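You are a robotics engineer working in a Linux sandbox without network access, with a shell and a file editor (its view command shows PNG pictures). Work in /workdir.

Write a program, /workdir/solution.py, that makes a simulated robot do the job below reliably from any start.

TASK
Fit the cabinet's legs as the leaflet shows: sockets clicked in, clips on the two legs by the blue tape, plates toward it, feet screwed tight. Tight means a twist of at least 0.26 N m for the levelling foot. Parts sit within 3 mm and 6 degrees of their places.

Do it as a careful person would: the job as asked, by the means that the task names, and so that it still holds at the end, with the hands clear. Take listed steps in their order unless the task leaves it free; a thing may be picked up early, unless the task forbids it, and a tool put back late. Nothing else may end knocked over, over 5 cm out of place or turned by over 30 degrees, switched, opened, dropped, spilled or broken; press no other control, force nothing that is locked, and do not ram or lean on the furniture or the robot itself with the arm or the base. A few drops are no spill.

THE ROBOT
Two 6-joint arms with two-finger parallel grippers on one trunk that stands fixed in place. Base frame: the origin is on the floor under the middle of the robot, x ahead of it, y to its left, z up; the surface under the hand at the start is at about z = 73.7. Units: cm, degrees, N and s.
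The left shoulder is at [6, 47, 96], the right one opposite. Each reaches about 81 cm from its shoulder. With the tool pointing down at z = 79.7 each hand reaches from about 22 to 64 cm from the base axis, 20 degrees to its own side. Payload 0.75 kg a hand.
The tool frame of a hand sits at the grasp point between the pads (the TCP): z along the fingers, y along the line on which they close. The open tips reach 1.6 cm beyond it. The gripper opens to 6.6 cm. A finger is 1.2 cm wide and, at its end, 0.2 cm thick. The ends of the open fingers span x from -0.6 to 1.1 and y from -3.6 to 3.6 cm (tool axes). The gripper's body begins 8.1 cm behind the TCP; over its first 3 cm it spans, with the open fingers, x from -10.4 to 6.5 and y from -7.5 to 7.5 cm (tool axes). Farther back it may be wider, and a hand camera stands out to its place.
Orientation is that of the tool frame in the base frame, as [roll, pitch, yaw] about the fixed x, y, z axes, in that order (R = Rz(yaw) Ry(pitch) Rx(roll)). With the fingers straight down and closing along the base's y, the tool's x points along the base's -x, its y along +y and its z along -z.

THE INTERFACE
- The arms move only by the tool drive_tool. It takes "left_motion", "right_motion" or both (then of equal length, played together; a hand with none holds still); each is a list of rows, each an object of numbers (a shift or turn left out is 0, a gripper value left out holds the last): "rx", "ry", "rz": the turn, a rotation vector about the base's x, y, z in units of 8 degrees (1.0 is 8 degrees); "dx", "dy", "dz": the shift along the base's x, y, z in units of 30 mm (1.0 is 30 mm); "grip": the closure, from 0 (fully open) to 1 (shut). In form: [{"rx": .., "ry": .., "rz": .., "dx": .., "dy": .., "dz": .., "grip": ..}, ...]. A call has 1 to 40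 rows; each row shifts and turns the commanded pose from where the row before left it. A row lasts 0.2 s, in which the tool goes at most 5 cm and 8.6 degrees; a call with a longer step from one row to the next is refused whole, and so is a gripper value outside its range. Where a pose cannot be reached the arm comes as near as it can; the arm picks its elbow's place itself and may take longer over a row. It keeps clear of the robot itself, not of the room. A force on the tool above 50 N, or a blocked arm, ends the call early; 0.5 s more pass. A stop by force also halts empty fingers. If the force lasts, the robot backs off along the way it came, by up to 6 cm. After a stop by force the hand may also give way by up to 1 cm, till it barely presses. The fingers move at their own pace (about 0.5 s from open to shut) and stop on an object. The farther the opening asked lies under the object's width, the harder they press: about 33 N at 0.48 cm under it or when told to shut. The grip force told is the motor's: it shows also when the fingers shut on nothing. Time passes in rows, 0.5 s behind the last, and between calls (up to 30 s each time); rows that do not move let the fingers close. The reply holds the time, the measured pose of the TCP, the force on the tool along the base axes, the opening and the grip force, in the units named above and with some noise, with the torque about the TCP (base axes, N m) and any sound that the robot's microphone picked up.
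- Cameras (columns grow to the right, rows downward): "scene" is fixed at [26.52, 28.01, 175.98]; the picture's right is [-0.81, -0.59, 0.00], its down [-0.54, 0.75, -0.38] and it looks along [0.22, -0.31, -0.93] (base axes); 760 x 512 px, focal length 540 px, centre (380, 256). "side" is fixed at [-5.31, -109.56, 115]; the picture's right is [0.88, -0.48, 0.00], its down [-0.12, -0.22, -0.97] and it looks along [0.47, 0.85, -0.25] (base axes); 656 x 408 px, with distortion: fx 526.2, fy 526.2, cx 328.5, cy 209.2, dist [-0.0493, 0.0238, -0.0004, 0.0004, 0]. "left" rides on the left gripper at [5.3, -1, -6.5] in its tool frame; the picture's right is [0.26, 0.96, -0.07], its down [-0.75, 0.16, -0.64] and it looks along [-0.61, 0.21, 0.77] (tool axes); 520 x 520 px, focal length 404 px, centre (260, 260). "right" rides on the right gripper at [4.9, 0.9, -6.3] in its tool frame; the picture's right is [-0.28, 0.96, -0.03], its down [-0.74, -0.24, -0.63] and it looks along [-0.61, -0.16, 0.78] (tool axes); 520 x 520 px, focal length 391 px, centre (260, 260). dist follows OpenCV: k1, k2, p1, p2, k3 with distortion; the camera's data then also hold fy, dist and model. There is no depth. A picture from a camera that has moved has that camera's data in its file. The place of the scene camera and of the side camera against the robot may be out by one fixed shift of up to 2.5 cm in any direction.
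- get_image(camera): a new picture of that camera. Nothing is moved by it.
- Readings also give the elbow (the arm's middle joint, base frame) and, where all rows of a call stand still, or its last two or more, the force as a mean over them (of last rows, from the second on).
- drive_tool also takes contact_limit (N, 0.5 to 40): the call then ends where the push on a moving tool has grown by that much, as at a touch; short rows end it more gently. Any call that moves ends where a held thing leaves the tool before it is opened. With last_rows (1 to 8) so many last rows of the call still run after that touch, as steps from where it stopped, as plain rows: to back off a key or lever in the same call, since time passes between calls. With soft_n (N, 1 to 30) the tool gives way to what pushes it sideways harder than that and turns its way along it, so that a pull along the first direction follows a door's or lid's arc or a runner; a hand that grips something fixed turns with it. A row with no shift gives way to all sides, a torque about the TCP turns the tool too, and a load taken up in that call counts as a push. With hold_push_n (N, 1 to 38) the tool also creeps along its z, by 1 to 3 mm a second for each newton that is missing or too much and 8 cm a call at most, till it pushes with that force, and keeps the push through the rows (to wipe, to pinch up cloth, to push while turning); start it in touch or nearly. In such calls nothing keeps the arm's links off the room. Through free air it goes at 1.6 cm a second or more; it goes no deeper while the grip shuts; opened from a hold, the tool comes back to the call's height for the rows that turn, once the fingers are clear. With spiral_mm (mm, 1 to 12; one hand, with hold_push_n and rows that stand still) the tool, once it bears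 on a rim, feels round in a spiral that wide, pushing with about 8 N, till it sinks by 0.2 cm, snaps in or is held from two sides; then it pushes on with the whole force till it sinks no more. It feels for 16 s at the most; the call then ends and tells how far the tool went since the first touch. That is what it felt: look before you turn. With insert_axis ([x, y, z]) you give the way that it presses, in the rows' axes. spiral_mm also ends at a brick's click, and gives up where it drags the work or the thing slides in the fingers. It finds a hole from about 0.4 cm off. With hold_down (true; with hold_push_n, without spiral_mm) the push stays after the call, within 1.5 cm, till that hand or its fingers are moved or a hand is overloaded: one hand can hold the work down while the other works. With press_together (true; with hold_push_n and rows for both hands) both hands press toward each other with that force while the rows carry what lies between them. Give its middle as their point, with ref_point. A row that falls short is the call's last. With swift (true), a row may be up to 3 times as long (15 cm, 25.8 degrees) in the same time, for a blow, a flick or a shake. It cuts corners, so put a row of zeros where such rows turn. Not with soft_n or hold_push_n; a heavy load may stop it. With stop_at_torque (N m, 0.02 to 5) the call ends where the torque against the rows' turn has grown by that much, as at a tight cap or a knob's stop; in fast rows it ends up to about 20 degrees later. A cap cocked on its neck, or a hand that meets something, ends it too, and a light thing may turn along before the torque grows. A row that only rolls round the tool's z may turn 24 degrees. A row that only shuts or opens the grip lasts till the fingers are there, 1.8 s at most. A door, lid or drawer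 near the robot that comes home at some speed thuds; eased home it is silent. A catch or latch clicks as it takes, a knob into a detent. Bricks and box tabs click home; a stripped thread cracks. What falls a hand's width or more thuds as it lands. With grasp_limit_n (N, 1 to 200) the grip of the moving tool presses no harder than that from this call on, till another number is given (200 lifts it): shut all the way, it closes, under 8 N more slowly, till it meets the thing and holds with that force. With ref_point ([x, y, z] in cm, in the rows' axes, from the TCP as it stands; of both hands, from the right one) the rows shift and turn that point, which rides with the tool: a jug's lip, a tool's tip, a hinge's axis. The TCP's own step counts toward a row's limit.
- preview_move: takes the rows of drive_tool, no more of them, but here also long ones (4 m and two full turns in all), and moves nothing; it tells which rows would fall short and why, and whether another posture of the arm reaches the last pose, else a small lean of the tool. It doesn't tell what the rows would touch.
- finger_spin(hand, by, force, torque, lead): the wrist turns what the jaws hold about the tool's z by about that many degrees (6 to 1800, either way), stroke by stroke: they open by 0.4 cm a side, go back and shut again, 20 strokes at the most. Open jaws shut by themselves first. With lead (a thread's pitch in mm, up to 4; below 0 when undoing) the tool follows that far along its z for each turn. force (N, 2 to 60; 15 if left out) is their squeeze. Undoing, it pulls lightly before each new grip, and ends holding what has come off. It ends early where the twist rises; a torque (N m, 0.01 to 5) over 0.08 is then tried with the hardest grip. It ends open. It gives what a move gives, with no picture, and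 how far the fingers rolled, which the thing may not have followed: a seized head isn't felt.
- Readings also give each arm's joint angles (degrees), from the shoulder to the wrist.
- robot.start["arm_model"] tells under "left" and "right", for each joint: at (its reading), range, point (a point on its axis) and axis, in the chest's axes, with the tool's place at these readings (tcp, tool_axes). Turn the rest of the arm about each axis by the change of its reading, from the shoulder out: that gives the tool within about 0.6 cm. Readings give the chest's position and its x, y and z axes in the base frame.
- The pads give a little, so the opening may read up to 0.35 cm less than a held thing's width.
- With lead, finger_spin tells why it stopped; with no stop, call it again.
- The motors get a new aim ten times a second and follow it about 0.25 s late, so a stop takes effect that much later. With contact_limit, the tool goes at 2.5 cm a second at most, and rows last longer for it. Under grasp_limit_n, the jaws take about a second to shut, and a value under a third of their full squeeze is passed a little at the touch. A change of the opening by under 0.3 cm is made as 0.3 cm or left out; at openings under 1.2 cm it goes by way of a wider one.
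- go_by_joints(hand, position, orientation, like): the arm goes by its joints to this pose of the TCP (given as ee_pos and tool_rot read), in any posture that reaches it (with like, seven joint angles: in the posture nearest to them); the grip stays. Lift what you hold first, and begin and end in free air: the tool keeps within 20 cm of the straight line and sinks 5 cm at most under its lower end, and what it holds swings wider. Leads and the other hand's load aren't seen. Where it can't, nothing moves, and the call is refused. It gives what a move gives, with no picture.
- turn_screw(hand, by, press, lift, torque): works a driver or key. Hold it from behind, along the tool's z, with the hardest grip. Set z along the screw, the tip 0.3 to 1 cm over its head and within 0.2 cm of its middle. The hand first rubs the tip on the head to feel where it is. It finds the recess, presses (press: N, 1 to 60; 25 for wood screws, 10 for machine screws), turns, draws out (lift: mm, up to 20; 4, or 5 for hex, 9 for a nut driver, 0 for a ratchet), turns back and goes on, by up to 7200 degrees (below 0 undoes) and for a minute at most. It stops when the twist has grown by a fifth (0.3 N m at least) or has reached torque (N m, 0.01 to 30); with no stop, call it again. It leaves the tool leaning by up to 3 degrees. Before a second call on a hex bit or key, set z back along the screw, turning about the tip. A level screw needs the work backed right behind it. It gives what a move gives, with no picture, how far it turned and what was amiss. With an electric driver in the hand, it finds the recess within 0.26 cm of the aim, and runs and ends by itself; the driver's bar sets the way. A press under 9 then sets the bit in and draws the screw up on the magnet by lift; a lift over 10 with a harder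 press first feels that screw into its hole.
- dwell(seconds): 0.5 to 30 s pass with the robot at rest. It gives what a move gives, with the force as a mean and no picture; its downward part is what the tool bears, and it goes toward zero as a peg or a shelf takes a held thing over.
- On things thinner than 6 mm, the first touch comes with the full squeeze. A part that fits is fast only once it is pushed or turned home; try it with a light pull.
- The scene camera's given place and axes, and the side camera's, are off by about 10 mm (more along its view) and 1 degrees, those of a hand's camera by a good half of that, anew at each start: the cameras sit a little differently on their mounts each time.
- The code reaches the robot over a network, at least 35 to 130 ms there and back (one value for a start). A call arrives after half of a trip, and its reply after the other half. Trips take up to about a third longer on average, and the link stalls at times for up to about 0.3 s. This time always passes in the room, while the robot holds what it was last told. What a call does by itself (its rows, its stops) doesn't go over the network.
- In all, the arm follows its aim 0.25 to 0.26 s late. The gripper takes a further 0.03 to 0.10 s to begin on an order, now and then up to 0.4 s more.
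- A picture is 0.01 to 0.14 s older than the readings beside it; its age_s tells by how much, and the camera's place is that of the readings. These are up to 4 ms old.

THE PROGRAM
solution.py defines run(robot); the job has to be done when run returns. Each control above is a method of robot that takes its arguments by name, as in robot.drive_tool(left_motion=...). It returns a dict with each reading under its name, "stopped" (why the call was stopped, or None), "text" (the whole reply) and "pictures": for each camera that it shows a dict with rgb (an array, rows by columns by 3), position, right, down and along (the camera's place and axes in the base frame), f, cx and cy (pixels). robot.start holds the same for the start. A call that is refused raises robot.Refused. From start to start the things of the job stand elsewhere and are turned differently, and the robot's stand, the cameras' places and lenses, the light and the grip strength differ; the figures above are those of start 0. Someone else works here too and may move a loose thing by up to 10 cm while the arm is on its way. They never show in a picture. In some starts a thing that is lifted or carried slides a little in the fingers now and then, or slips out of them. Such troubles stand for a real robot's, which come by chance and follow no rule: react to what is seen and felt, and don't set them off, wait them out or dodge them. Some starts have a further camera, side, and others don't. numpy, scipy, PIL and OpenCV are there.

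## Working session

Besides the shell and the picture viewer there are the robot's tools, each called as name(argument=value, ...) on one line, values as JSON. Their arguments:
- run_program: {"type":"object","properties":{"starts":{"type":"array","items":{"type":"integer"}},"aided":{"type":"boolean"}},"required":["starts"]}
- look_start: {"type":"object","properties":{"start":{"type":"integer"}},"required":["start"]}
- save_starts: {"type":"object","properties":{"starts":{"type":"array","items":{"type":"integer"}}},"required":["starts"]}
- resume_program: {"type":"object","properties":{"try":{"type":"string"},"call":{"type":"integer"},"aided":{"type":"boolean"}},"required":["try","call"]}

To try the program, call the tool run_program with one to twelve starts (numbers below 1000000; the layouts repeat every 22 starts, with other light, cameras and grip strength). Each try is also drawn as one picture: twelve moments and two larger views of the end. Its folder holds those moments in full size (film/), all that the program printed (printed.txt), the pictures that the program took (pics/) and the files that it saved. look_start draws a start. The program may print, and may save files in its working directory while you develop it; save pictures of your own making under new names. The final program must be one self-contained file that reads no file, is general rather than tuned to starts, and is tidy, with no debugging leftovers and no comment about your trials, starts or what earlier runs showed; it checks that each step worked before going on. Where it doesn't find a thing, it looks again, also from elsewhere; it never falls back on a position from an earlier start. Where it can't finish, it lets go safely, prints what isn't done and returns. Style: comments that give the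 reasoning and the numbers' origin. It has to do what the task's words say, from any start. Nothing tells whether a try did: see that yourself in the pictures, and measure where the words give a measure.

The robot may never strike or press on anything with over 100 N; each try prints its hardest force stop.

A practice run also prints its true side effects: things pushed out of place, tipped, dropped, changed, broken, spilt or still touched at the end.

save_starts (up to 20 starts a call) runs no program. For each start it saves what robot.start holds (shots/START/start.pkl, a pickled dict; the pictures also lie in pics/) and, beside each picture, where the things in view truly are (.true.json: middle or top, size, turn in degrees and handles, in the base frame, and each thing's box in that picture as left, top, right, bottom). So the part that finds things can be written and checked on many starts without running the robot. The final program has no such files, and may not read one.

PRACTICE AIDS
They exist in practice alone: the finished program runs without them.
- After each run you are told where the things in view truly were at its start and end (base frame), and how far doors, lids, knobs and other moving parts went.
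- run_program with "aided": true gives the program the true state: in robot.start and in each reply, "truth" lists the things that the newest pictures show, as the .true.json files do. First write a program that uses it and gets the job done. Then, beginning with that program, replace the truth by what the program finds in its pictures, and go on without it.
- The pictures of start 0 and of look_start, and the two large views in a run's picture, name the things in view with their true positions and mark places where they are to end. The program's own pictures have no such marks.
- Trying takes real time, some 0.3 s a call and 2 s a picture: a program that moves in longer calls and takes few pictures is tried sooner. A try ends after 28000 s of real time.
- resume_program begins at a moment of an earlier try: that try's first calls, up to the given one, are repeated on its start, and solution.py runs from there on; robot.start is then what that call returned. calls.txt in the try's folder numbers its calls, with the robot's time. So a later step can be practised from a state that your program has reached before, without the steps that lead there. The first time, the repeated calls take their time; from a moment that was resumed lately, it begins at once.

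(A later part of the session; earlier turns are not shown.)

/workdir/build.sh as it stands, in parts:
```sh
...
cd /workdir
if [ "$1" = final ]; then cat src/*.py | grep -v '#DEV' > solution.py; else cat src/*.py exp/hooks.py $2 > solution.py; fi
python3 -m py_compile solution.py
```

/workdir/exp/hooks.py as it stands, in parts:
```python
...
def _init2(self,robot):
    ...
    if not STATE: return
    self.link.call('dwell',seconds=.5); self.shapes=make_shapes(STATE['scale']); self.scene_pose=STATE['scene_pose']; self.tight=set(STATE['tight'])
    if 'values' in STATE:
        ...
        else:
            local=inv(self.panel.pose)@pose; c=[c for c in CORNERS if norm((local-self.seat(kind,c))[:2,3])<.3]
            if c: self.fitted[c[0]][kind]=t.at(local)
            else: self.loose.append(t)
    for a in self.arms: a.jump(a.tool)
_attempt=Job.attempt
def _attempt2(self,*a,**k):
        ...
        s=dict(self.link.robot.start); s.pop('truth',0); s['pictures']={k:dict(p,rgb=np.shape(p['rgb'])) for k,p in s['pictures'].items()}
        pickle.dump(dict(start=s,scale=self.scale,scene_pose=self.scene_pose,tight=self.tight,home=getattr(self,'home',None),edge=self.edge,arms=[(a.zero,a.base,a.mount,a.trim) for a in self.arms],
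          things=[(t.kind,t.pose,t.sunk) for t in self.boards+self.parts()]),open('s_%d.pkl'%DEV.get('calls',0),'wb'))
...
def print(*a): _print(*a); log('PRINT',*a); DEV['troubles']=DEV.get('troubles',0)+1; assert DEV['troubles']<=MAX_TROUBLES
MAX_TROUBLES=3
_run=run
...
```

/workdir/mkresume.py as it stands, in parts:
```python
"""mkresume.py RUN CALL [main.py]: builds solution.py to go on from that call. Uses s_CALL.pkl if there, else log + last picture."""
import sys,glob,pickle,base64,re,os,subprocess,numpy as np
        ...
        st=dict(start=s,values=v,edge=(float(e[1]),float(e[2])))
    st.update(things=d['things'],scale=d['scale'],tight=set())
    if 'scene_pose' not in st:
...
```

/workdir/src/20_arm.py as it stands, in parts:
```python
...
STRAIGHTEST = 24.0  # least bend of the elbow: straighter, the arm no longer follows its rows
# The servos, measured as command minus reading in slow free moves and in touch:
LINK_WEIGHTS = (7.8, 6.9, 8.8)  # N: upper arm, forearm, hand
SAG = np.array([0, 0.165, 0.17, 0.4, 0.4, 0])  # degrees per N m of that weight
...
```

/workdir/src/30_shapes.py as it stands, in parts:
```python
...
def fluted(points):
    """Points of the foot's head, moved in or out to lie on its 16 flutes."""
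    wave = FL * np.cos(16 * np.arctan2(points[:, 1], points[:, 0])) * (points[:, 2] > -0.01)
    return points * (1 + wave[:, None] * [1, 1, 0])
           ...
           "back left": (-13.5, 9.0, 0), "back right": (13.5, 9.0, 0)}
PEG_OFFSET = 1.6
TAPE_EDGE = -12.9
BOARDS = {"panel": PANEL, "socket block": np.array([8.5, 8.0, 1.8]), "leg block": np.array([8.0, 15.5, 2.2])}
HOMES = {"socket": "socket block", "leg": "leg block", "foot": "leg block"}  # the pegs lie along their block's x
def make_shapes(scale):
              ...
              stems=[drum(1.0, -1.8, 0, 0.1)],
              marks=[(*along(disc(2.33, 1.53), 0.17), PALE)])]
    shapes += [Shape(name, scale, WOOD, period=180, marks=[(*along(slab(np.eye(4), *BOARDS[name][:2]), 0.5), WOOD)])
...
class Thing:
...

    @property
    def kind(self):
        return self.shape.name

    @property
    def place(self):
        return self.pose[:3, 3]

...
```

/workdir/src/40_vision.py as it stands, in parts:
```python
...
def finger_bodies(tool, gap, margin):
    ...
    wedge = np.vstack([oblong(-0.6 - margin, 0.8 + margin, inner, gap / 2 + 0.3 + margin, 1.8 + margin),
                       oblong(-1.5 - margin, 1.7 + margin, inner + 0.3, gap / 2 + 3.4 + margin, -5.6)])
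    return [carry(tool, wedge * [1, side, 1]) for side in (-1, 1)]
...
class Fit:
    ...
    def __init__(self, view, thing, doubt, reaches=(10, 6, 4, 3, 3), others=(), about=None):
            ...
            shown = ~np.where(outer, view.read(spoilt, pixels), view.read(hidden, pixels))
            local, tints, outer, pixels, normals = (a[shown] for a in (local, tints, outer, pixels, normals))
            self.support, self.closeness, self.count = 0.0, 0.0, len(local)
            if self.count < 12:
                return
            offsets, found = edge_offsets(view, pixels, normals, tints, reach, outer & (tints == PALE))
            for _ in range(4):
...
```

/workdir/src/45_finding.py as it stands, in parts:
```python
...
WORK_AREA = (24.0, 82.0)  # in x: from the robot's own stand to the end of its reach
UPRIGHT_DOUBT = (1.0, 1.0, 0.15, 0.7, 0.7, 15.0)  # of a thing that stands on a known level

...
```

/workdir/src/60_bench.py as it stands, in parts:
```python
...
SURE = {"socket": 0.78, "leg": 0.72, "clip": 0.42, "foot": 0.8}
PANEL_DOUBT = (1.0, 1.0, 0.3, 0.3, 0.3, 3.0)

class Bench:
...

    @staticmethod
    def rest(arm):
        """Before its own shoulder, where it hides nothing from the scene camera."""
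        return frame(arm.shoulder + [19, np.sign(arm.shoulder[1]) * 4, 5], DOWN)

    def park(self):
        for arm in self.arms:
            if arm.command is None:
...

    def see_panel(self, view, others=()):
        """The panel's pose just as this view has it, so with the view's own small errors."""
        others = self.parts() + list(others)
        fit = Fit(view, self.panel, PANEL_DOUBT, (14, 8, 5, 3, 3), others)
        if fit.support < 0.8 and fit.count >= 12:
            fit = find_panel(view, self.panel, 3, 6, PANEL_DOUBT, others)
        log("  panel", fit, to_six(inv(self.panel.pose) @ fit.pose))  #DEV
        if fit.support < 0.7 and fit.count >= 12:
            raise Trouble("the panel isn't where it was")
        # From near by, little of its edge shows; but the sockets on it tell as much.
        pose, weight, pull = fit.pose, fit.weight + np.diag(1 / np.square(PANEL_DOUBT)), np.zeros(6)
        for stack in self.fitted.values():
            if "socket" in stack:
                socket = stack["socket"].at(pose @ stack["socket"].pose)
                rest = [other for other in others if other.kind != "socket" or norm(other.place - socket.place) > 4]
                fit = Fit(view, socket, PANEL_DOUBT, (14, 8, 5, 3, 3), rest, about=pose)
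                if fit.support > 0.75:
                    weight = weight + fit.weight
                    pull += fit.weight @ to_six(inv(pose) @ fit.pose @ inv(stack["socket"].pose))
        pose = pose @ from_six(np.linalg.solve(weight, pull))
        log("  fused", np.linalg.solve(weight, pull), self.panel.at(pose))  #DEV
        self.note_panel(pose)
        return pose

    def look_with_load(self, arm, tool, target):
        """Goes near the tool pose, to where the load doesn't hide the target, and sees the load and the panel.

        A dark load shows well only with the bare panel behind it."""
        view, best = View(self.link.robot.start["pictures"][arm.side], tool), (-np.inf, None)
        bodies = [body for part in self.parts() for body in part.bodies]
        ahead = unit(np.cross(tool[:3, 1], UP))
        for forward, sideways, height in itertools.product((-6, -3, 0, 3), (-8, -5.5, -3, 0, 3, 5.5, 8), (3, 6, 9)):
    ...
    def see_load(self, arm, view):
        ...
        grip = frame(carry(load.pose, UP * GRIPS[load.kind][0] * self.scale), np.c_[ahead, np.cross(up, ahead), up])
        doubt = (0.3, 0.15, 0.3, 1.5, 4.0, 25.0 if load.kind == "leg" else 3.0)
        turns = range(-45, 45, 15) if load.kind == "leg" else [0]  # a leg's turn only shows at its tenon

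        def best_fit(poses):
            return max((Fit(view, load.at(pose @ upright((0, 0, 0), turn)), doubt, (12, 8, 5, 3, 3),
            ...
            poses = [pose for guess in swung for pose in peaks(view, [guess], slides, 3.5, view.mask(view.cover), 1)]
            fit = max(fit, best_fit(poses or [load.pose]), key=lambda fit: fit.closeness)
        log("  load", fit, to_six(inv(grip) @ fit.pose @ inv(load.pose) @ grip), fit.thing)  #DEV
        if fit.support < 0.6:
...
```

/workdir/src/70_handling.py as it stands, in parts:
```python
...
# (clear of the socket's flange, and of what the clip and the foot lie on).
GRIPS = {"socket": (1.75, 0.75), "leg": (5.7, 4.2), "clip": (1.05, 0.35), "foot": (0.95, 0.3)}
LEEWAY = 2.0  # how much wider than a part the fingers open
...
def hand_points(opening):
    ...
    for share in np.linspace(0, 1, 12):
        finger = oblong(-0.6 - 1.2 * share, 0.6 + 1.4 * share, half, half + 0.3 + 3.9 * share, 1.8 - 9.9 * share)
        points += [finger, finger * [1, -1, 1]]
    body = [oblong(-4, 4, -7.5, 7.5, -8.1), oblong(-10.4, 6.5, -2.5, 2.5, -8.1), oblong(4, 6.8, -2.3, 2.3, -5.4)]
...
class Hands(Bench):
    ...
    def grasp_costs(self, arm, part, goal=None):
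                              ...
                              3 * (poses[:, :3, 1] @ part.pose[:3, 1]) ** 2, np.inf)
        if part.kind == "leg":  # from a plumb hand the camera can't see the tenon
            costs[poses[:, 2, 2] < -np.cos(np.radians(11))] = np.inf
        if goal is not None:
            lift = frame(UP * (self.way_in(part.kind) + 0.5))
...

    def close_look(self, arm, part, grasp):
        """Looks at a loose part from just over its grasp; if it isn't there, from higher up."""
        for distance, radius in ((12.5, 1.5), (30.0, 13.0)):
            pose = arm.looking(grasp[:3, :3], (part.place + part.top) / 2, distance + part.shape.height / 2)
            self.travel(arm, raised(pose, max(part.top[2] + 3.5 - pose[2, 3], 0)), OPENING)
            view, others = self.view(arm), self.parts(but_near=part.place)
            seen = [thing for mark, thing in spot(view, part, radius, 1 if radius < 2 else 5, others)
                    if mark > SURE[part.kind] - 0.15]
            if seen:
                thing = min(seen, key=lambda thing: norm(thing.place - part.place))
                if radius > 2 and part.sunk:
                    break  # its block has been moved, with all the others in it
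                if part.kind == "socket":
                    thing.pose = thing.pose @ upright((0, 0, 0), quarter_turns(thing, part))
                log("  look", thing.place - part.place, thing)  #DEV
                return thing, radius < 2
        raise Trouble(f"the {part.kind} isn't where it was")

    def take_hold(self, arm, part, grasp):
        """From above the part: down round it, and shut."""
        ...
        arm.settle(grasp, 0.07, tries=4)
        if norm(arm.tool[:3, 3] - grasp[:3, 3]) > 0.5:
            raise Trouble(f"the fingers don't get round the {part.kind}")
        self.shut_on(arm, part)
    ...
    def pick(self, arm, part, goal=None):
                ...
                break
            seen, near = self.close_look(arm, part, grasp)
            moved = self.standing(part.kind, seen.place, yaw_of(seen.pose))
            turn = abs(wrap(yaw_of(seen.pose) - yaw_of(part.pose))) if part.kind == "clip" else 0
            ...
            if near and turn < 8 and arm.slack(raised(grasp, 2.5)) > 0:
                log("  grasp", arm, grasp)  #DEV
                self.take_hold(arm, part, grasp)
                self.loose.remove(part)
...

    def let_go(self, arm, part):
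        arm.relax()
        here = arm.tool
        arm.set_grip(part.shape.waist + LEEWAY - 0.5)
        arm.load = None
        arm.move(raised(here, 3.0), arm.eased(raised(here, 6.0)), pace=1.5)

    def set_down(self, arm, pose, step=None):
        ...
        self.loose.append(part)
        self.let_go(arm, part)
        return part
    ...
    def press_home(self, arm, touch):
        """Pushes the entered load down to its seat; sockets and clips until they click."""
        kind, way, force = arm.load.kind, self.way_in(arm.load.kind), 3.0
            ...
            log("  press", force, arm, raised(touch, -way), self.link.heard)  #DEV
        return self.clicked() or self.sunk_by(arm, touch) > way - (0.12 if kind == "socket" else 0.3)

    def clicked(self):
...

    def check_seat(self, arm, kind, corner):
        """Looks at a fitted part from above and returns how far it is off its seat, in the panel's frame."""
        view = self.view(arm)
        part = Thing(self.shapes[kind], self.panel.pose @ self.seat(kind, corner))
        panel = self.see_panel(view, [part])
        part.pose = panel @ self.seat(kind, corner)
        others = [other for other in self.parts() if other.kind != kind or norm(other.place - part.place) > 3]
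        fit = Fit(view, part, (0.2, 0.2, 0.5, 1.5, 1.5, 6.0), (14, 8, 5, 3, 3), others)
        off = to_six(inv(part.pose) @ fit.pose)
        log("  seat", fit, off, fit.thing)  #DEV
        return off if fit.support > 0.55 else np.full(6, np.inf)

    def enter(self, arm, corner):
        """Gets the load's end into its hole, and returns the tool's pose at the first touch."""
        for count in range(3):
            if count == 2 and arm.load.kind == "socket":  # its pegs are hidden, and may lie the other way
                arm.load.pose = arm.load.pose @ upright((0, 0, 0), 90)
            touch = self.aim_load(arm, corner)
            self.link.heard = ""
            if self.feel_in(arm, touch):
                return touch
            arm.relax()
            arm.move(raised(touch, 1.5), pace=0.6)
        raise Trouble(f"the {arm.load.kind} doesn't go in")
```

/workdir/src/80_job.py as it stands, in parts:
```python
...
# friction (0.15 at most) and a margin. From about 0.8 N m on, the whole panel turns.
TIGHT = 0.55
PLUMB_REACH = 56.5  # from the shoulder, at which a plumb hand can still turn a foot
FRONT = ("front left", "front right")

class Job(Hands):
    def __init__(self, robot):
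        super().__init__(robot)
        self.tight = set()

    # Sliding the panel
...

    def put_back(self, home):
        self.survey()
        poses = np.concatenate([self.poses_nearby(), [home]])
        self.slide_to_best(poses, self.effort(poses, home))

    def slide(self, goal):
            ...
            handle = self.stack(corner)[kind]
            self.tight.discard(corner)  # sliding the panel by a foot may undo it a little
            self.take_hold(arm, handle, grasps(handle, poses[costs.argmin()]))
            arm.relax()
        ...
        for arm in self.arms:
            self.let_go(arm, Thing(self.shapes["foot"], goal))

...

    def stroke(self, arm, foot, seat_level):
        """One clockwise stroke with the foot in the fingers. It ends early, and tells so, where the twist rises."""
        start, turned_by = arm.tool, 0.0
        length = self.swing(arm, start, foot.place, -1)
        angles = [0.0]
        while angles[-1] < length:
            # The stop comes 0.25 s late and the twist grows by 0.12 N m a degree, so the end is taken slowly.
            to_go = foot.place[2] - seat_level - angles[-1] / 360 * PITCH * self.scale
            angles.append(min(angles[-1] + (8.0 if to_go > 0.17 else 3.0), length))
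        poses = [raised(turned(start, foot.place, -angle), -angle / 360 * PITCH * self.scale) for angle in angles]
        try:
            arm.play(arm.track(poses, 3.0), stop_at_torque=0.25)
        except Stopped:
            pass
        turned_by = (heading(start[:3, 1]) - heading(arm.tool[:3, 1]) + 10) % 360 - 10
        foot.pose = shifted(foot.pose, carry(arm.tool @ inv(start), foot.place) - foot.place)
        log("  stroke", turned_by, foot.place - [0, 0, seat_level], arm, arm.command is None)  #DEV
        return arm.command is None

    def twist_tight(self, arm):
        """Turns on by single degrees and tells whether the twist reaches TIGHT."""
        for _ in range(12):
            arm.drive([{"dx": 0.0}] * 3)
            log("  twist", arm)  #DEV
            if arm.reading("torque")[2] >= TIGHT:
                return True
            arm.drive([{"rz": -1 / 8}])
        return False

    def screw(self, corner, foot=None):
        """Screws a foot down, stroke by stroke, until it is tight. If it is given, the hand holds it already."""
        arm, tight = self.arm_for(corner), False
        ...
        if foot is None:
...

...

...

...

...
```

View /workdir/v/a.png

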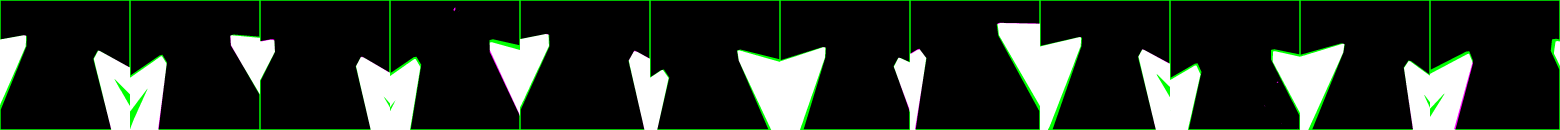

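```bash
cd /workdir && python3 - <<'E'
from ed import *
sub('30',"""    wave = FL * np.cos""","""    wave = 0.024 * np.cos""")
sub('30',"""FL=.025
""","""
""")
sub('30',"disc(2.33, 1.53)","disc(2.33, 1.55)")
sub('40',"oblong(-1.5 - margin, 1.7 + margin, inner + 0.3, gap / 2 + 3.4 + margin, -5.6)","oblong(-2.0 - margin, 2.0 + margin, inner + 0.3, gap / 2 + 4.0 + margin, -5.6)")
sub('40',"""            local, tints, outer, pixels, normals = (a[shown] for a in (local, tints, outer, pixels, normals))
""","""            # What lies behind a pale thing's outline, or behind the far rim of its top, may be paler still.
            far = (np.cross(ways, UP) * (local - carry(inv(pose), eye))).sum(axis=1) > 0
            either = (outer | far) & (tints == PALE)
            local, tints, either, pixels, normals = (a[shown] for a in (local, tints, either, pixels, normals))
""")
sub('40',"reach, outer & (tints == PALE))","reach, either)")
sub('70',"""        finger = oblong(-0.6 - 1.2 * share, 0.6 + 1.4 * share, half, half + 0.3 + 3.9 * share, 1.8 - 9.9 * share)
""","""        width, thickness = 0.6 + 1.9 * share, min(0.3 + 4.8 * share, 4.2)
        finger = oblong(-width, width, half, half + thickness, 1.8 - 9.9 * share)
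""")
# ---- see_panel
span('60','    def see_panel(','    def look_with_load','''    def see_panel(self, view, others=()):
        """The panel's pose just as this view has it, so with the view's own small errors."""
        others = self.parts() + list(others)
        pose = self.with_sockets(view, Fit(view, self.panel, PANEL_DOUBT, (14, 8, 5, 3, 3), others), others, 0)
        if pose is None:
            pose = self.with_sockets(view, find_panel(view, self.panel, 3, 6, PANEL_DOUBT, others), others, 50)
        if pose is None:
            raise Trouble("the panel isn't where it was")
        self.note_panel(pose)
        return pose

    def with_sockets(self, view, fit, others, least):
        """Refines a fit of the panel by the sockets on it; from near by, they tell more than its edge.

        Gives None if the picture speaks against it, or confirms fewer than the least number of points."""
        pose, weight, pull = fit.pose, fit.weight + np.diag(1 / np.square(PANEL_DOUBT)), np.zeros(6)
        fits = [fit]
        for stack in self.fitted.values():
            if "socket" in stack:
                socket = stack["socket"].at(pose @ stack["socket"].pose)
                rest = [other for other in others if other.kind != "socket" or norm(other.place - socket.place) > 4]
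                fits.append(fit := Fit(view, socket, PANEL_DOUBT, (14, 8, 5, 3, 3), rest, about=pose))
                if fit.support > 0.75:
                    weight = weight + fit.weight
                    pull += fit.weight @ to_six(inv(pose) @ fit.pose @ inv(stack["socket"].pose))
        pose = pose @ from_six(np.linalg.solve(weight, pull))
        confirmed, count = sum(fit.support * fit.count for fit in fits), sum(fit.count for fit in fits if fit.count >= 12)
        log("  panel", *[f for f in fits if f.count], to_six(inv(self.panel.pose) @ pose), self.panel.at(pose))  #DEV
        return pose if confirmed >= max(0.7 * count, least) else None

''')
sub('60',"PANEL_DOUBT = (1.0, 1.0, 0.3, 0.3, 0.3, 3.0)","PANEL_DOUBT = (1.0, 1.0, 0.05, 0.2, 0.2, 3.0)")
span('60','        doubt = (0.3, 0.15, 0.3, 1.5, 4.0','        def best_fit','''        doubt = (0.3, 0.15, 0.3, 1.5, 4.0, 25.0 if load.kind == "leg" else 4.0)
        turns = {"leg": range(-45, 45, 15), "foot": FLUTE_TURNS}.get(load.kind, [0])  # only its tenon tells a leg's turn

''')
sub('60',"""            fit = max(fit, best_fit(poses or [load.pose]), key=lambda fit: fit.closeness)
""","""            moved = best_fit(poses or [load.pose])
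            if moved.closeness > fit.closeness + 0.08:
                fit = moved
""")
sub('30',"""PEG_OFFSET = 1.6
""","""PEG_OFFSET = 1.6
FLUTE_TURNS = (-7.5, 0.0, 7.5)  # from one of these a fit finds the turn of a foot's flutes
""")
# ---- leg grasp
sub('70','"leg": (5.7, 4.2)','"leg": (4.0, 2.5)')
sub('70',"""        if part.kind == "leg":  # from a plumb hand the camera can't see the tenon
            costs[poses[:, 2, 2] < -np.cos(np.radians(11))] = np.inf
""","""        if part.kind == "leg":  # the tenon has to show: inside the picture, and not behind the leg's own rim
            cameras = poses @ arm.mount
            rays = unit(carry(part.pose, -UP * part.shape.stem) - cameras[:, :3, 3])
            above = np.degrees(np.arcsin(arm.upper_ray[1]) - np.arcsin((rays * cameras[:, :3, 1]).sum(axis=1)))
            aslant = np.degrees(np.arccos(-rays[:, 2]))
            costs += (np.maximum(above + 8, 0) + 0.4 * np.maximum(28 - aslant, 0)) * (0.1 if goal is None else 1.0)
""")
span('70','    def close_look(','    def take_hold','''    def close_look(self, arm, part, grasp):
        """Looks at a loose part from just over its grasp; if it isn't there, from higher up."""
        for distance, radius, least in ((12.5, 1.5, 0.55), (30.0, 13.0, 0.8)):
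            pose = arm.looking(grasp[:3, :3], (part.place + part.top) / 2, distance + part.shape.height / 2)
            self.travel(arm, raised(pose, max(part.top[2] + 3.5 - pose[2, 3], 0)), OPENING)
            view, others = self.view(arm), self.parts(but_near=part.place)
            seen = [thing for mark, thing in spot(view, part, radius, 1 if radius < 2 else 5, others)
                    if mark > least * SURE[part.kind]]
            if seen:
                thing = min(seen, key=lambda thing: norm(thing.place - part.place))
                if norm(thing.place - part.place) > 2 and part.sunk:
                    break  # its block has been moved, with all the others in it
                if part.kind == "socket":
                    thing.pose = thing.pose @ upright((0, 0, 0), quarter_turns(thing, part))
                log("  look", distance, thing.place - part.place, thing)  #DEV
                return thing
        raise Trouble(f"the {part.kind} isn't where it was")

''')
sub('70',"""        if norm(arm.tool[:3, 3] - grasp[:3, 3]) > 0.5:
""","""        log("  round", arm, grasp)  #DEV
        if norm(arm.tool[:3, 3] - grasp[:3, 3]) > 0.5:
""")
sub('70',"""            seen, near = self.close_look(arm, part, grasp)
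""","""            seen = self.close_look(arm, part, grasp)
            near = norm(seen.place - part.place) < 2
""")
sub('70',"""                log("  grasp", arm, grasp)  #DEV
""","")
sub('45',"UPRIGHT_DOUBT = (1.0, 1.0, 0.15,","UPRIGHT_DOUBT = (1.0, 1.0, 0.06,")
sub('70',"""        return self.clicked() or self.sunk_by(arm, touch) > way - (0.12 if kind == "socket" else 0.3)
""","""        return self.clicked() or -(0.12 if kind == "socket" else 0.3) < self.sunk_by(arm, touch) - way < 0.45
""")
sub('70','''"""Pushes the entered load down to its seat; sockets and clips until they click."""''','''"""Pushes the entered load down to its seat, a socket until it clicks. Tells whether it got there."""''')
span('70','    def check_seat(',None,'''    def check_seat(self, arm, kind, corner):
        """Looks at a part on its corner, notes its pose, and returns how far that is off its seat."""
        view, seat = self.view(arm), self.seat(kind, corner)
        panel = self.see_panel(view)
        part = self.fitted[corner].pop(kind)
        # Once let go, it may have dropped to its seat.
        guesses = [panel @ pose @ upright((0, 0, 0), turn) for pose in (part.pose, seat)
                   for turn in (FLUTE_TURNS if kind in ("foot", "clip") else [0])]
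        fit = max((Fit(view, part.at(pose), (0.3, 0.3, 0.3, 1.5, 1.5, 6.0), (14, 8, 5, 3, 3), self.parts())
                   for pose in guesses), key=lambda fit: fit.closeness)
        log("  seat", fit, to_six(inv(panel @ seat) @ fit.pose), fit.thing)  #DEV
        if fit.support < 0.55:
            self.fitted[corner][kind] = part
            return np.full(6, np.inf)
        self.fitted[corner][kind] = part.at(inv(panel) @ fit.pose)
        off = inv(panel @ seat) @ fit.pose
        return np.r_[off[:3, 3], tilt_of(off), wrap(yaw_of(off)) if kind == "clip" else 0]

    def insert(self, arm, corner):
        """Brings the load to its seat; a foot only into the mouth of its thread."""
        kind = arm.load.kind
        for count in range(3):
            if count == 2 and kind == "socket":  # its pegs are hidden, and may lie the other way
                arm.load.pose = arm.load.pose @ upright((0, 0, 0), 90)
            touch = self.aim_load(arm, corner)
            self.link.heard = ""
            # A clip that binds is left on its leg, as it would pull the leg out.
            if self.feel_in(arm, touch) and (kind == "foot" or self.press_home(arm, touch) or kind == "clip"):
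                return
            arm.relax()
            arm.move(raised(touch, 1.5), pace=0.3)
        raise Trouble(f"the {kind} doesn't go in")

    def leave_load(self, arm, corner):
        """Notes that the load is now on the corner."""
        pose = inv(self.panel.pose) @ arm.tool @ arm.load.pose
        kind, arm.load = arm.load.kind, None
        self.fitted[corner][kind] = Thing(self.shapes[kind], pose)


''')
sub('70',"return np.full(6, np.inf)","return np.full(5, np.inf)")
sub('70','''"""Looks at a part on its corner, notes its pose, and returns how far that is off its seat."""''','''"""Looks at a part on its corner, notes its pose, and returns how far it is off: x, y, z, tilt, turn."""''')
sub('70','''    def let_go(self, arm, part):
        arm.relax()
        here = arm.tool
        arm.set_grip(part.shape.waist + LEEWAY - 0.5)
        arm.load = None
        arm.move(raised(here, 3.0), arm.eased(raised(here, 6.0)), pace=1.5)
''','''    @staticmethod
    def let_go(arm):
        arm.relax()
        here, arm.load = arm.tool, None
        arm.set_grip(arm.gap + LEEWAY - 0.3)
        arm.move(raised(here, 3.0), arm.eased(raised(here, 6.0)), pace=1.5)
''')
sub('70',"self.let_go(arm, part)","self.let_go(arm)")
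sub('80','self.let_go(arm, Thing(self.shapes["foot"], goal))','self.let_go(arm)')
sub('80','''            self.tight.discard(corner)  # sliding the panel by a foot may undo it a little
''','''            self.done.discard(("foot", corner))  # sliding the panel by a foot may undo it a little
''')
sub('80',"        self.tight = set()\n","        self.done, self.home = set(), None\n")
sub('80','''TIGHT = 0.55
''','''TIGHT = 0.55
BARELY_TIGHT = 0.46  # which has to do where the pads slip before that
''')
span('80','    def stroke(','    # The steps','''    def stroke(self, arm, foot, seat_level):
        """One clockwise stroke with the foot in the fingers. It ends early, and tells so, where the twist rises."""
        start, lead = arm.tool, PITCH * self.scale / 360
        length, angles = self.swing(arm, start, foot.place, -1), [3.0]
        while angles[-1] < length:
            # The stop comes 0.25 s late and the twist grows by 0.15 N m a degree, so the end is taken slowly.
            angles.append(angles[-1] + (7.5 if foot.place[2] - seat_level - angles[-1] * lead > 0.22 else 3.0))
        poses, met = [raised(turned(start, foot.place, -angle), -angle * lead) for angle in angles], False
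        while poses and not met:
            try:
                arm.play(arm.track(poses[:22], 3.0), stop_at_torque=0.2)
                poses, met = poses[22:], arm.twist > 0.3  # a rise in a call's last moment doesn't stop it
            except Stopped:
                met = True
        foot.pose = shifted(foot.pose, carry(arm.tool @ inv(start), foot.place) - foot.place)
        log("  stroke", (heading(start[:3, 1]) - heading(arm.tool[:3, 1]) + 10) % 360 - 10, foot.place - [0, 0, seat_level], arm, met)  #DEV
        return met

    def turn_back(self, arm, foot):
        """Opens, swings back round the foot to where a stroke begins, and shuts."""
        if arm.command is None:
            arm.set_grip(OPENING)
            arm.jump(arm.tool)
        else:
            arm.relax()
            arm.set_grip(OPENING)
        here, start = arm.tool, self.stroke_start(arm, foot)
        back = (heading(start[:3, 1]) - heading(here[:3, 1]) + 20) % 360 - 20
        way = [turned(between(here, turned(start, foot.place, -back), min(3 * share, 1)), foot.place, back * share)
               for share in np.linspace(0, 1, int(abs(back) / 16) + 3)]
        arm.play(arm.track(way + [start]), swift=True)
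        arm.settle(start, 0.08, tries=3)
        self.shut_on(arm, foot)

    def twist_tight(self, arm, foot):
        """Turns on by single degrees, and tells whether the foot got tight."""
        start, twists, tight = arm.tool, [], False
        while not tight and len(twists) < 20 and self.holds(arm, foot):
            arm.play(arm.track([turned(start, foot.place, -len(twists) - 1)], 3.0))
            twists.append(arm.twist)
            tight = twists[-1] >= TIGHT or np.sum(np.array(twists) >= BARELY_TIGHT) >= 3
        log("  twists", np.array(twists), arm, start)  #DEV
        # The twist has jammed the tenon in its socket; back in the middle of its play, the leg stands free.
        here = arm.tool
        arm.play(arm.track([turned(here, foot.place, angle) for angle in (1.5, 3.0, 4.0)], 3.0))
        return tight

    def screw(self, arm, corner):
        """Screws down the foot that the fingers are shut on, stroke by stroke, until it is tight."""
        foot = self.stack(corner)["foot"]
        axis = carry(self.panel.pose, self.seat("foot", corner)[:3, 3])
        for _ in range(40):
            met = self.stroke(arm, foot, axis[2])
            if not self.holds(arm, foot):
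                break
            axis[:2] += 0.5 * (foot.place - axis)[:2]  # the panel may creep
            foot.pose = upright([*axis[:2], max(foot.place[2], axis[2] - 0.1)], 0)
            self.fitted[corner]["foot"] = foot.at(inv(self.panel.pose) @ foot.pose)
            self.turn_back(arm, foot)
            if met and self.twist_tight(arm, foot):
                return
        raise Trouble("the foot doesn't get tight")

''')
sub('20','''    # The servos
''','''    @property
    def twist(self):
        """The clockwise torque on what the fingers hold; about their axis, only the last joint's friction is in it."""
        return float(-self.reading("torque") @ self.tool[:3, 2] / -self.tool[2, 2])

    # The servos
''')
span('80','    def fit(','    def attempt','''    def take_again(self, arm, kind, corner):
        """Looks at a part that is on its corner already, and shuts the fingers on it."""
        part = self.stack(corner)[kind]
        grasp = self.best_grasp(arm, part, part.at(self.panel.pose @ self.seat(kind, corner)))[1]
        if grasp is None:
            raise Trouble(f"the {kind} is out of reach")
        self.travel(arm, raised(grasp, 6.0), OPENING)
        if norm(self.check_seat(arm, kind, corner)[:2]) > 2:
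            del self.fitted[corner][kind]
            raise Trouble(f"the {kind} isn't on its corner")
        part = self.stack(corner)[kind]
        self.take_hold(arm, part, grasps(part, grasp))
        arm.relax()
        return part

    def straighten(self, arm, part, corner):
        """Works a part that sits high, askew or turned down onto its seat."""
        seat = self.panel.pose @ self.seat(part.kind, corner)
        if part.kind != "clip":
            seat = upright(seat[:3, 3], yaw_of(part.pose))
        arm.load = part.at(inv(arm.tool) @ part.pose)
        try:
            tool = raised(seat, part.place[2] - seat[2, 3]) @ inv(arm.load.pose)
            arm.move(tool, pace=0.2)
            self.wiggle(arm, tool, 0.1, 1.5, 4.0)
            if part.kind != "foot":
                self.press_home(arm, raised(seat, self.way_in(part.kind)) @ inv(arm.load.pose))
        finally:
            self.leave_load(arm, corner)

    def fit(self, kind, corner):
        arm = self.arm_for(corner)
        if kind in self.fitted[corner]:
            self.link.heard = ""
            self.straighten(arm, self.take_again(arm, kind, corner), corner)
        else:
            self.fetch(kind, corner)
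            self.insert(arm, corner)
            self.leave_load(arm, corner)
        if kind == "foot":
            self.screw(arm, corner)
        self.let_go(arm)
        x, y, z, tilt, turn = self.check_seat(arm, kind, corner)
        # The task allows 0.3 cm and 6 degrees; one picture tells the height only to about 0.15 cm.
        if not (kind == "socket" and self.clicked()) and (norm([x, y]) > 0.28 or abs(z) > 0.35 or max(tilt, abs(turn)) > 3.5):
            raise Trouble(f"the {kind} doesn't sit right")
        self.fitted[corner][kind].pose = self.seat(kind, corner)
        self.done.add((kind, corner))

    def recover(self):
        """After any trouble: frees the hands, looks at everything anew, and sets down what they hold."""
        for arm in self.arms:
            if arm.load and arm.gap < 0.8:
                arm.load = None
            if arm.command is not None:
                arm.relax()
            if not arm.load:
                arm.set_grip(OPENING)
            if arm.command is None:
                arm.back_off(3.0)
        if self.panel:
            self.survey()
        for arm in self.arms:
            if arm.load:
                self.set_down(arm, self.best_stand(arm, arm, None), 15)

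''')
span('80','    def work(','# The front sockets come first','''    def work(self):
        for arm in self.arms:
            arm.jump(arm.tool)
        if self.attempt("calibrating", self.calibrate) and self.attempt("looking round", self.survey):
            self.home = self.panel.pose
            self.assemble()

    def assemble(self):
        for kind, corner in PLAN:
            if (kind, corner) in self.done:  #DEV
                continue  #DEV
            if kind != "socket" and ("socket" if kind == "leg" else "leg", corner) not in self.done:
                continue
            if (kind, corner) == PLAN[2]:
                self.attempt("drawing the panel near", self.draw_near)
            self.attempt(f"{corner} {kind}", self.fit, kind, corner, tries=6)
        self.attempt("putting the panel back", self.put_back)
        for corner in FRONT:
            if "foot" in self.fitted[corner] and ("foot", corner) not in self.done:
                self.attempt(f"{corner} foot", self.fit, "foot", corner)


''')
sub('80',"""    def put_back(self, home):
        self.survey()
        poses = np.concatenate([self.poses_nearby(), [home]])
        self.slide_to_best(poses, self.effort(poses, home))
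""","""    def put_back(self):
        self.survey()
        poses = np.concatenate([self.poses_nearby(), [self.home]])
        self.slide_to_best(poses, self.effort(poses, self.home))
""")
sub('80',"""    undone = [f"{corner} {kind}" for kind, corner in PLAN
              if kind not in job.fitted[corner] or kind == "foot" and corner not in job.tight]
""","""    undone = [f"{corner} {kind}" for kind, corner in PLAN if (kind, corner) not in job.done]
""")
sub('exp/hooks.py',"; self.tight=set(STATE['tight'])","")
sub('exp/hooks.py',"    for a in self.arms: a.jump(a.tool)\n","    self.done=STATE.get('done') or {(k,c) for c in CORNERS for k in self.fitted[c]}\n    for a in self.arms: a.jump(a.tool)\n    if Job.work is _work0: self.work=self.assemble\n_work0=Job.work\n")
sub('exp/hooks.py',"tight=self.tight","done=self.done")
sub('exp/hooks.py',"[:2,3])<.3]","[:2,3])<1.5]")
sub('mkresume.py',"tight=set()","done=None")
sub('exp/hooks.py',"MAX_TROUBLES=3","MAX_TROUBLES=5")
E
./build.sh dev && cat > t12.py <<'E'
"""offline replay of see_load / see_panel on saved pictures"""
from t11 import *
import dev,types
def L(*a): print('   ',*['%.2f/%d c%.2f'%(x.support,x.count,x.closeness) if isinstance(x,Fit) else x.place if isinstance(x,Thing) else x for x in a])
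dev.log=L
def bench(d):
    b=Job.__new__(Job); W=world(d); b.shapes=make_shapes(d['scale']); b.panel=W[0]; b.blocks={t.kind:t for t in W[1:] if t.kind in BOARDS}; b.fitted={c:{} for c in CORNERS}; b.loose=[]
    for t in W:
        if t.kind in STEPS:
            local=inv(b.panel.pose)@t.pose; c=[c for c in CORNERS if norm((local-b.seat(t.kind,c))[:2,3])<1.5]
            if c: b.fitted[c[0]][t.kind]=t.at(local)
            else: b.loose.append(t)
    arm=types.SimpleNamespace(tool=d['tool'],gap=d['gap'],load=d['load'] and Thing(b.shapes[d['load'][0]],d['load'][1],False))
    return b,arm
if __name__=='__main__':
  for a in sys.argv[1:]:
    run,n=a.split(':'); d=loadp(run,n); b,arm=bench(d); v=mkview(d); print(a)
    try:
        if arm.load: b.see_load(arm,v)
        b.see_panel(v)
    except Trouble as e: print('   TROUBLE',e)
E
python3 t12.py 016_start8:45 016_start8:42 016_start20:72 016_start15:67 016_start15:68 015_start0:63 015_start11:61 015_start3:59
```

```text
016_start8:45
      load 0.92/96 c0.85 [ -0.14   0.04  -0.17   0.22  -0.8  -29.92] [50.22 -7.16 86.38]
      panel 1.00/12 c0.97 1.00/46 c0.98 1.00/106 c0.97 [-0.06  0.04  0.04  0.02  0.13  0.04] [47.4  -0.04 76.14]
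016_start8:42
      load 1.00/134 c0.90 [-0.03  0.03  0.02  0.05  0.06  0.25] [ 54.17 -10.87  80.2 ]
      panel 0.90/20 c0.72 [ 0.06 -0.    0.01  0.03 -0.04  0.04] [47.39 -0.01 76.11]
016_start20:72
      load 0.89/144 c0.78 [  0.05   0.1   -0.15  -0.24   0.14 -11.65] [47.   -8.96 89.56]
      panel 0.95/21 c0.93 0.98/60 c0.90 [ 0.22 -0.26 -0.01 -0.02  0.12  0.09] [40.89 -4.62 75.35]
016_start15:67
      load 0.95/142 c0.83 [ 0.03  0.01 -0.06 -0.43  0.14  9.69] [ 51.78 -15.72  89.41]
      panel 0.95/22 c0.93 1.00/56 c0.91 [-0.05  0.02  0.03  0.08 -0.13 -0.68] [40.69  1.76 75.24]
016_start15:68
      panel 1.00/53 c0.98 1.00/48 c0.93 [ 0.14 -0.15 -0.04 -0.14  0.14  0.92] [40.53  1.63 75.17]
015_start0:63
      load 0.81/227 c0.65 [ 0.11 -0.   -0.18 -0.   -0.98 -0.25] [31.13  6.04 90.8 ]
      panel 1.00/57 c0.97 1.00/38 c0.97 0.00/7 c0.00 [-0.03  0.06 -0.01  0.05 -0.15  0.06] [40.75  1.23 75.38]
015_start11:61
      load 0.88/233 c0.74 [ 0.09 -0.02 -0.1   0.24 -0.2  -0.1 ] [31.73 26.36 95.24]
      panel 0.00/6 c0.00 1.00/14 c0.90 [ 0.02 -0.07 -0.    0.   -0.    0.22] [40.35  2.79 75.48]
015_start3:59
      load 0.89/233 c0.70 [ 0.05  0.03 -0.17 -0.5  -0.88 -0.23] [37.27 15.95 91.84]
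      panel 1.00/51 c0.98 0.98/49 c0.94 [-0.07 -0.02 -0.    0.15 -0.17  0.03] [43.16  7.15 76.66]
```

run_program(starts=[8,15,20], aided=true)

```text
start 8: the program ran to its end; ended at 1715 s after 1048 calls; force stops 0; side effects: none; picture: runs/018_start8/film.png
truly, at the start (base frame, cm): cabinet floor panel middle [60.3, 5.5, 75.3], turned -86.0 degrees; cabinet leg middle [45.5, -28.9, 79.4], turned 0.0 degrees; kick board clip middle [48.0, 41.1, 75.3], turned -71.0 degrees; cabinet leg middle [53.6, -28.9, 79.4], turned 90.0 degrees; kick board clip middle [42.1, 33.4, 75.3], turned -108.0 degrees; cabinet leg middle [61.7, -28.9, 79.4], turned 90.0 degrees; cabinet leg middle [69.8, -28.9, 79.4], turned 90.0 degrees; leg socket middle [55.8, 43.0, 76.9], turned -86.0 degrees; levelling foot middle [45.5, -36.9, 76.5], turned 132.0 degrees; leg socket middle [56.4, 34.3, 76.9], turned -86.0 degrees; levelling foot middle [53.6, -36.9, 76.5], turned -129.0 degrees; leg socket middle [64.5, 43.7, 76.9], turned -86.0 degrees; levelling foot middle [61.7, -36.9, 76.5], turned 121.0 degrees; leg socket middle [65.2, 34.9, 76.9], turned -86.0 degrees; levelling foot middle [69.8, -36.9, 76.5], turned 124.0 degrees; leg block middle [57.7, -33.0, 75.5], turned -90.0 degrees
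truly, at the end (base frame, cm): cabinet floor panel middle [59.5, 4.7, 75.3], turned -88.0 degrees; cabinet leg middle [68.8, -8.2, 81.6], turned 2.0 degrees; kick board clip middle [50.9, -8.8, 79.7], turned -88.0 degrees; cabinet leg middle [51.3, -8.8, 81.6], turned 91.0 degrees; kick board clip middle [49.8, 17.5, 79.7], turned -86.0 degrees; cabinet leg middle [50.2, 17.6, 81.6], turned -179.0 degrees; cabinet leg middle [67.8, 18.2, 81.6], turned 92.0 degrees; leg socket middle [67.8, 18.3, 76.9], turned -88.0 degrees; levelling foot middle [50.2, 17.6, 86.1], turned -92.0 degrees; leg socket middle [50.2, 17.6, 76.9], turned -88.0 degrees; levelling foot middle [51.2, -8.7, 86.1], turned -18.0 degrees; leg socket middle [68.8, -8.1, 76.9], turned -88.0 degrees; levelling foot middle [68.8, -8.2, 86.1], turned -124.0 degrees; leg socket middle [51.3, -8.8, 76.9], turned -88.0 degrees; levelling foot middle [67.8, 18.2, 86.1], turned -91.0 degrees
All legs are fitted.

start 15: the program ran to its end; ended at 1398 s after 861 calls; force stops 0; side effects: none; picture: runs/018_start15/film.png
truly, at the start (base frame, cm): cabinet floor panel middle [51.3, 7.5, 74.5], turned -108.0 degrees; cabinet leg middle [44.0, -26.2, 78.4], turned 94.0 degrees; kick board clip middle [51.4, 42.7, 74.5], turned -43.0 degrees; cabinet leg middle [51.8, -25.6, 78.4], turned 94.0 degrees; kick board clip middle [39.5, 32.2, 74.5], turned -118.0 degrees; cabinet leg middle [59.7, -25.0, 78.4], turned -90.0 degrees; cabinet leg middle [67.5, -24.4, 78.4], turned 91.0 degrees; leg socket middle [61.9, 40.2, 76.1], turned -88.0 degrees; levelling foot middle [44.6, -34.0, 75.6], turned -154.0 degrees; leg socket middle [62.2, 31.7, 76.1], turned -88.0 degrees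; levelling foot middle [52.4, -33.4, 75.6], turned -59.0 degrees; leg socket middle [70.5, 40.6, 76.1], turned -88.0 degrees; levelling foot middle [60.3, -32.8, 75.6], turned -85.0 degrees; leg socket middle [70.8, 32.0, 76.1], turned -88.0 degrees; levelling foot middle [68.1, -32.2, 75.6], turned 47.0 degrees; leg block middle [56.1, -29.3, 74.7], turned -86.0 degrees
truly, at the end (base frame, cm): cabinet floor panel middle [48.8, 7.7, 74.5], turned -110.0 degrees; cabinet leg middle [52.4, -7.3, 80.6], turned 70.0 degrees; kick board clip middle [36.4, -1.1, 79.0], turned -110.0 degrees; cabinet leg middle [36.9, -1.2, 80.8], turned 70.0 degrees; kick board clip middle [45.0, 22.8, 78.9], turned -110.0 degrees; cabinet leg middle [45.5, 22.6, 80.7], turned -20.0 degrees; cabinet leg middle [61.2, 16.8, 80.6], turned 160.0 degrees; leg socket middle [45.3, 22.7, 76.2], turned -110.0 degrees; levelling foot middle [52.4, -7.3, 84.9], turned 21.0 degrees; leg socket middle [61.2, 16.8, 76.1], turned -110.0 degrees; levelling foot middle [37.1, -1.2, 85.1], turned 128.0 degrees; leg socket middle [52.4, -7.2, 76.1], turned -110.0 degrees; levelling foot middle [45.7, 22.5, 85.0], turned 107.0 degrees; leg socket middle [36.5, -1.3, 76.3], turned -110.0 degrees; levelling foot middle [61.2, 16.8, 84.9], turned -105.0 degrees
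front left foot: the panel isn't where it was
front left foot: the foot isn't on its corner
front left foot: no loose foot is to be seen
front left foot: no loose foot is to be seen
front right foot: the foot isn't on its corner
front right foot: no loose foot is to be seen

start 20: the program ran to its end; ended at 1247 s after 758 calls; force stops 0; side effects: none; picture: runs/018_start20/film.png
truly, at the start (base frame, cm): cabinet floor panel middle [55.8, 5.8, 74.5], turned -126.0 degrees; cabinet leg middle [45.6, -30.3, 78.4], turned 73.0 degrees; kick board clip middle [44.5, 36.5, 74.5], turned -95.0 degrees; cabinet leg middle [53.3, -32.2, 78.4], turned -18.0 degrees; kick board clip middle [45.7, 29.4, 74.5], turned -110.0 degrees; cabinet leg middle [60.9, -34.1, 78.4], turned -103.0 degrees; cabinet leg middle [68.6, -36.0, 78.4], turned 76.0 degrees; leg socket middle [65.5, 42.4, 76.0], turned -130.0 degrees; levelling foot middle [43.7, -37.9, 75.6], turned -134.0 degrees; leg socket middle [60.0, 35.8, 76.0], turned -130.0 degrees; levelling foot middle [51.4, -39.8, 75.6], turned -83.0 degrees; leg socket middle [72.1, 36.9, 76.0], turned -130.0 degrees; levelling foot middle [59.0, -41.7, 75.6], turned -142.0 degrees; leg socket middle [66.5, 30.3, 76.0], turned -130.0 degrees; levelling foot middle [66.7, -43.6, 75.6], turned 109.0 degrees; leg block middle [56.1, -37.0, 74.6], turned -104.0 degrees
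truly, at the end (base frame, cm): cabinet floor panel middle [42.0, -5.0, 74.5], turned -84.0 degrees; cabinet leg middle [32.2, 6.8, 80.6], turned 96.0 degrees; kick board clip middle [31.8, 6.8, 78.8], turned -86.0 degrees; cabinet leg middle [34.8, -18.7, 80.6], turned 4.0 degrees; kick board clip middle [34.4, -18.8, 78.7], turned -84.0 degrees; cabinet leg middle [51.9, -17.0, 80.6], turned -85.0 degrees; cabinet leg middle [49.2, 8.7, 80.6], turned 94.0 degrees; leg socket middle [49.2, 8.7, 76.0], turned -84.0 degrees; levelling foot middle [34.8, -18.7, 85.0], turned -32.0 degrees; leg socket middle [32.2, 6.8, 76.1], turned -84.0 degrees; levelling foot middle [51.9, -17.0, 85.0], turned 12.0 degrees; leg socket middle [34.8, -18.7, 76.0], turned -84.0 degrees; levelling foot middle [36.5, -1.0, 77.0], turned -52.0 degrees; leg socket middle [51.9, -17.0, 76.0], turned 96.0 degrees; levelling foot middle [49.2, 8.7, 85.0], turned -114.0 degrees; leg block middle [56.0, -37.0, 74.6], turned -104.0 degrees
front left foot: the foot isn't where it was
front left foot: no loose foot is to be seen
front left foot: no loose foot is to be seen
front left foot: no loose foot is to be seen
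front left foot: no loose foot is to be seen
front left foot: no loose foot is to be seen
```

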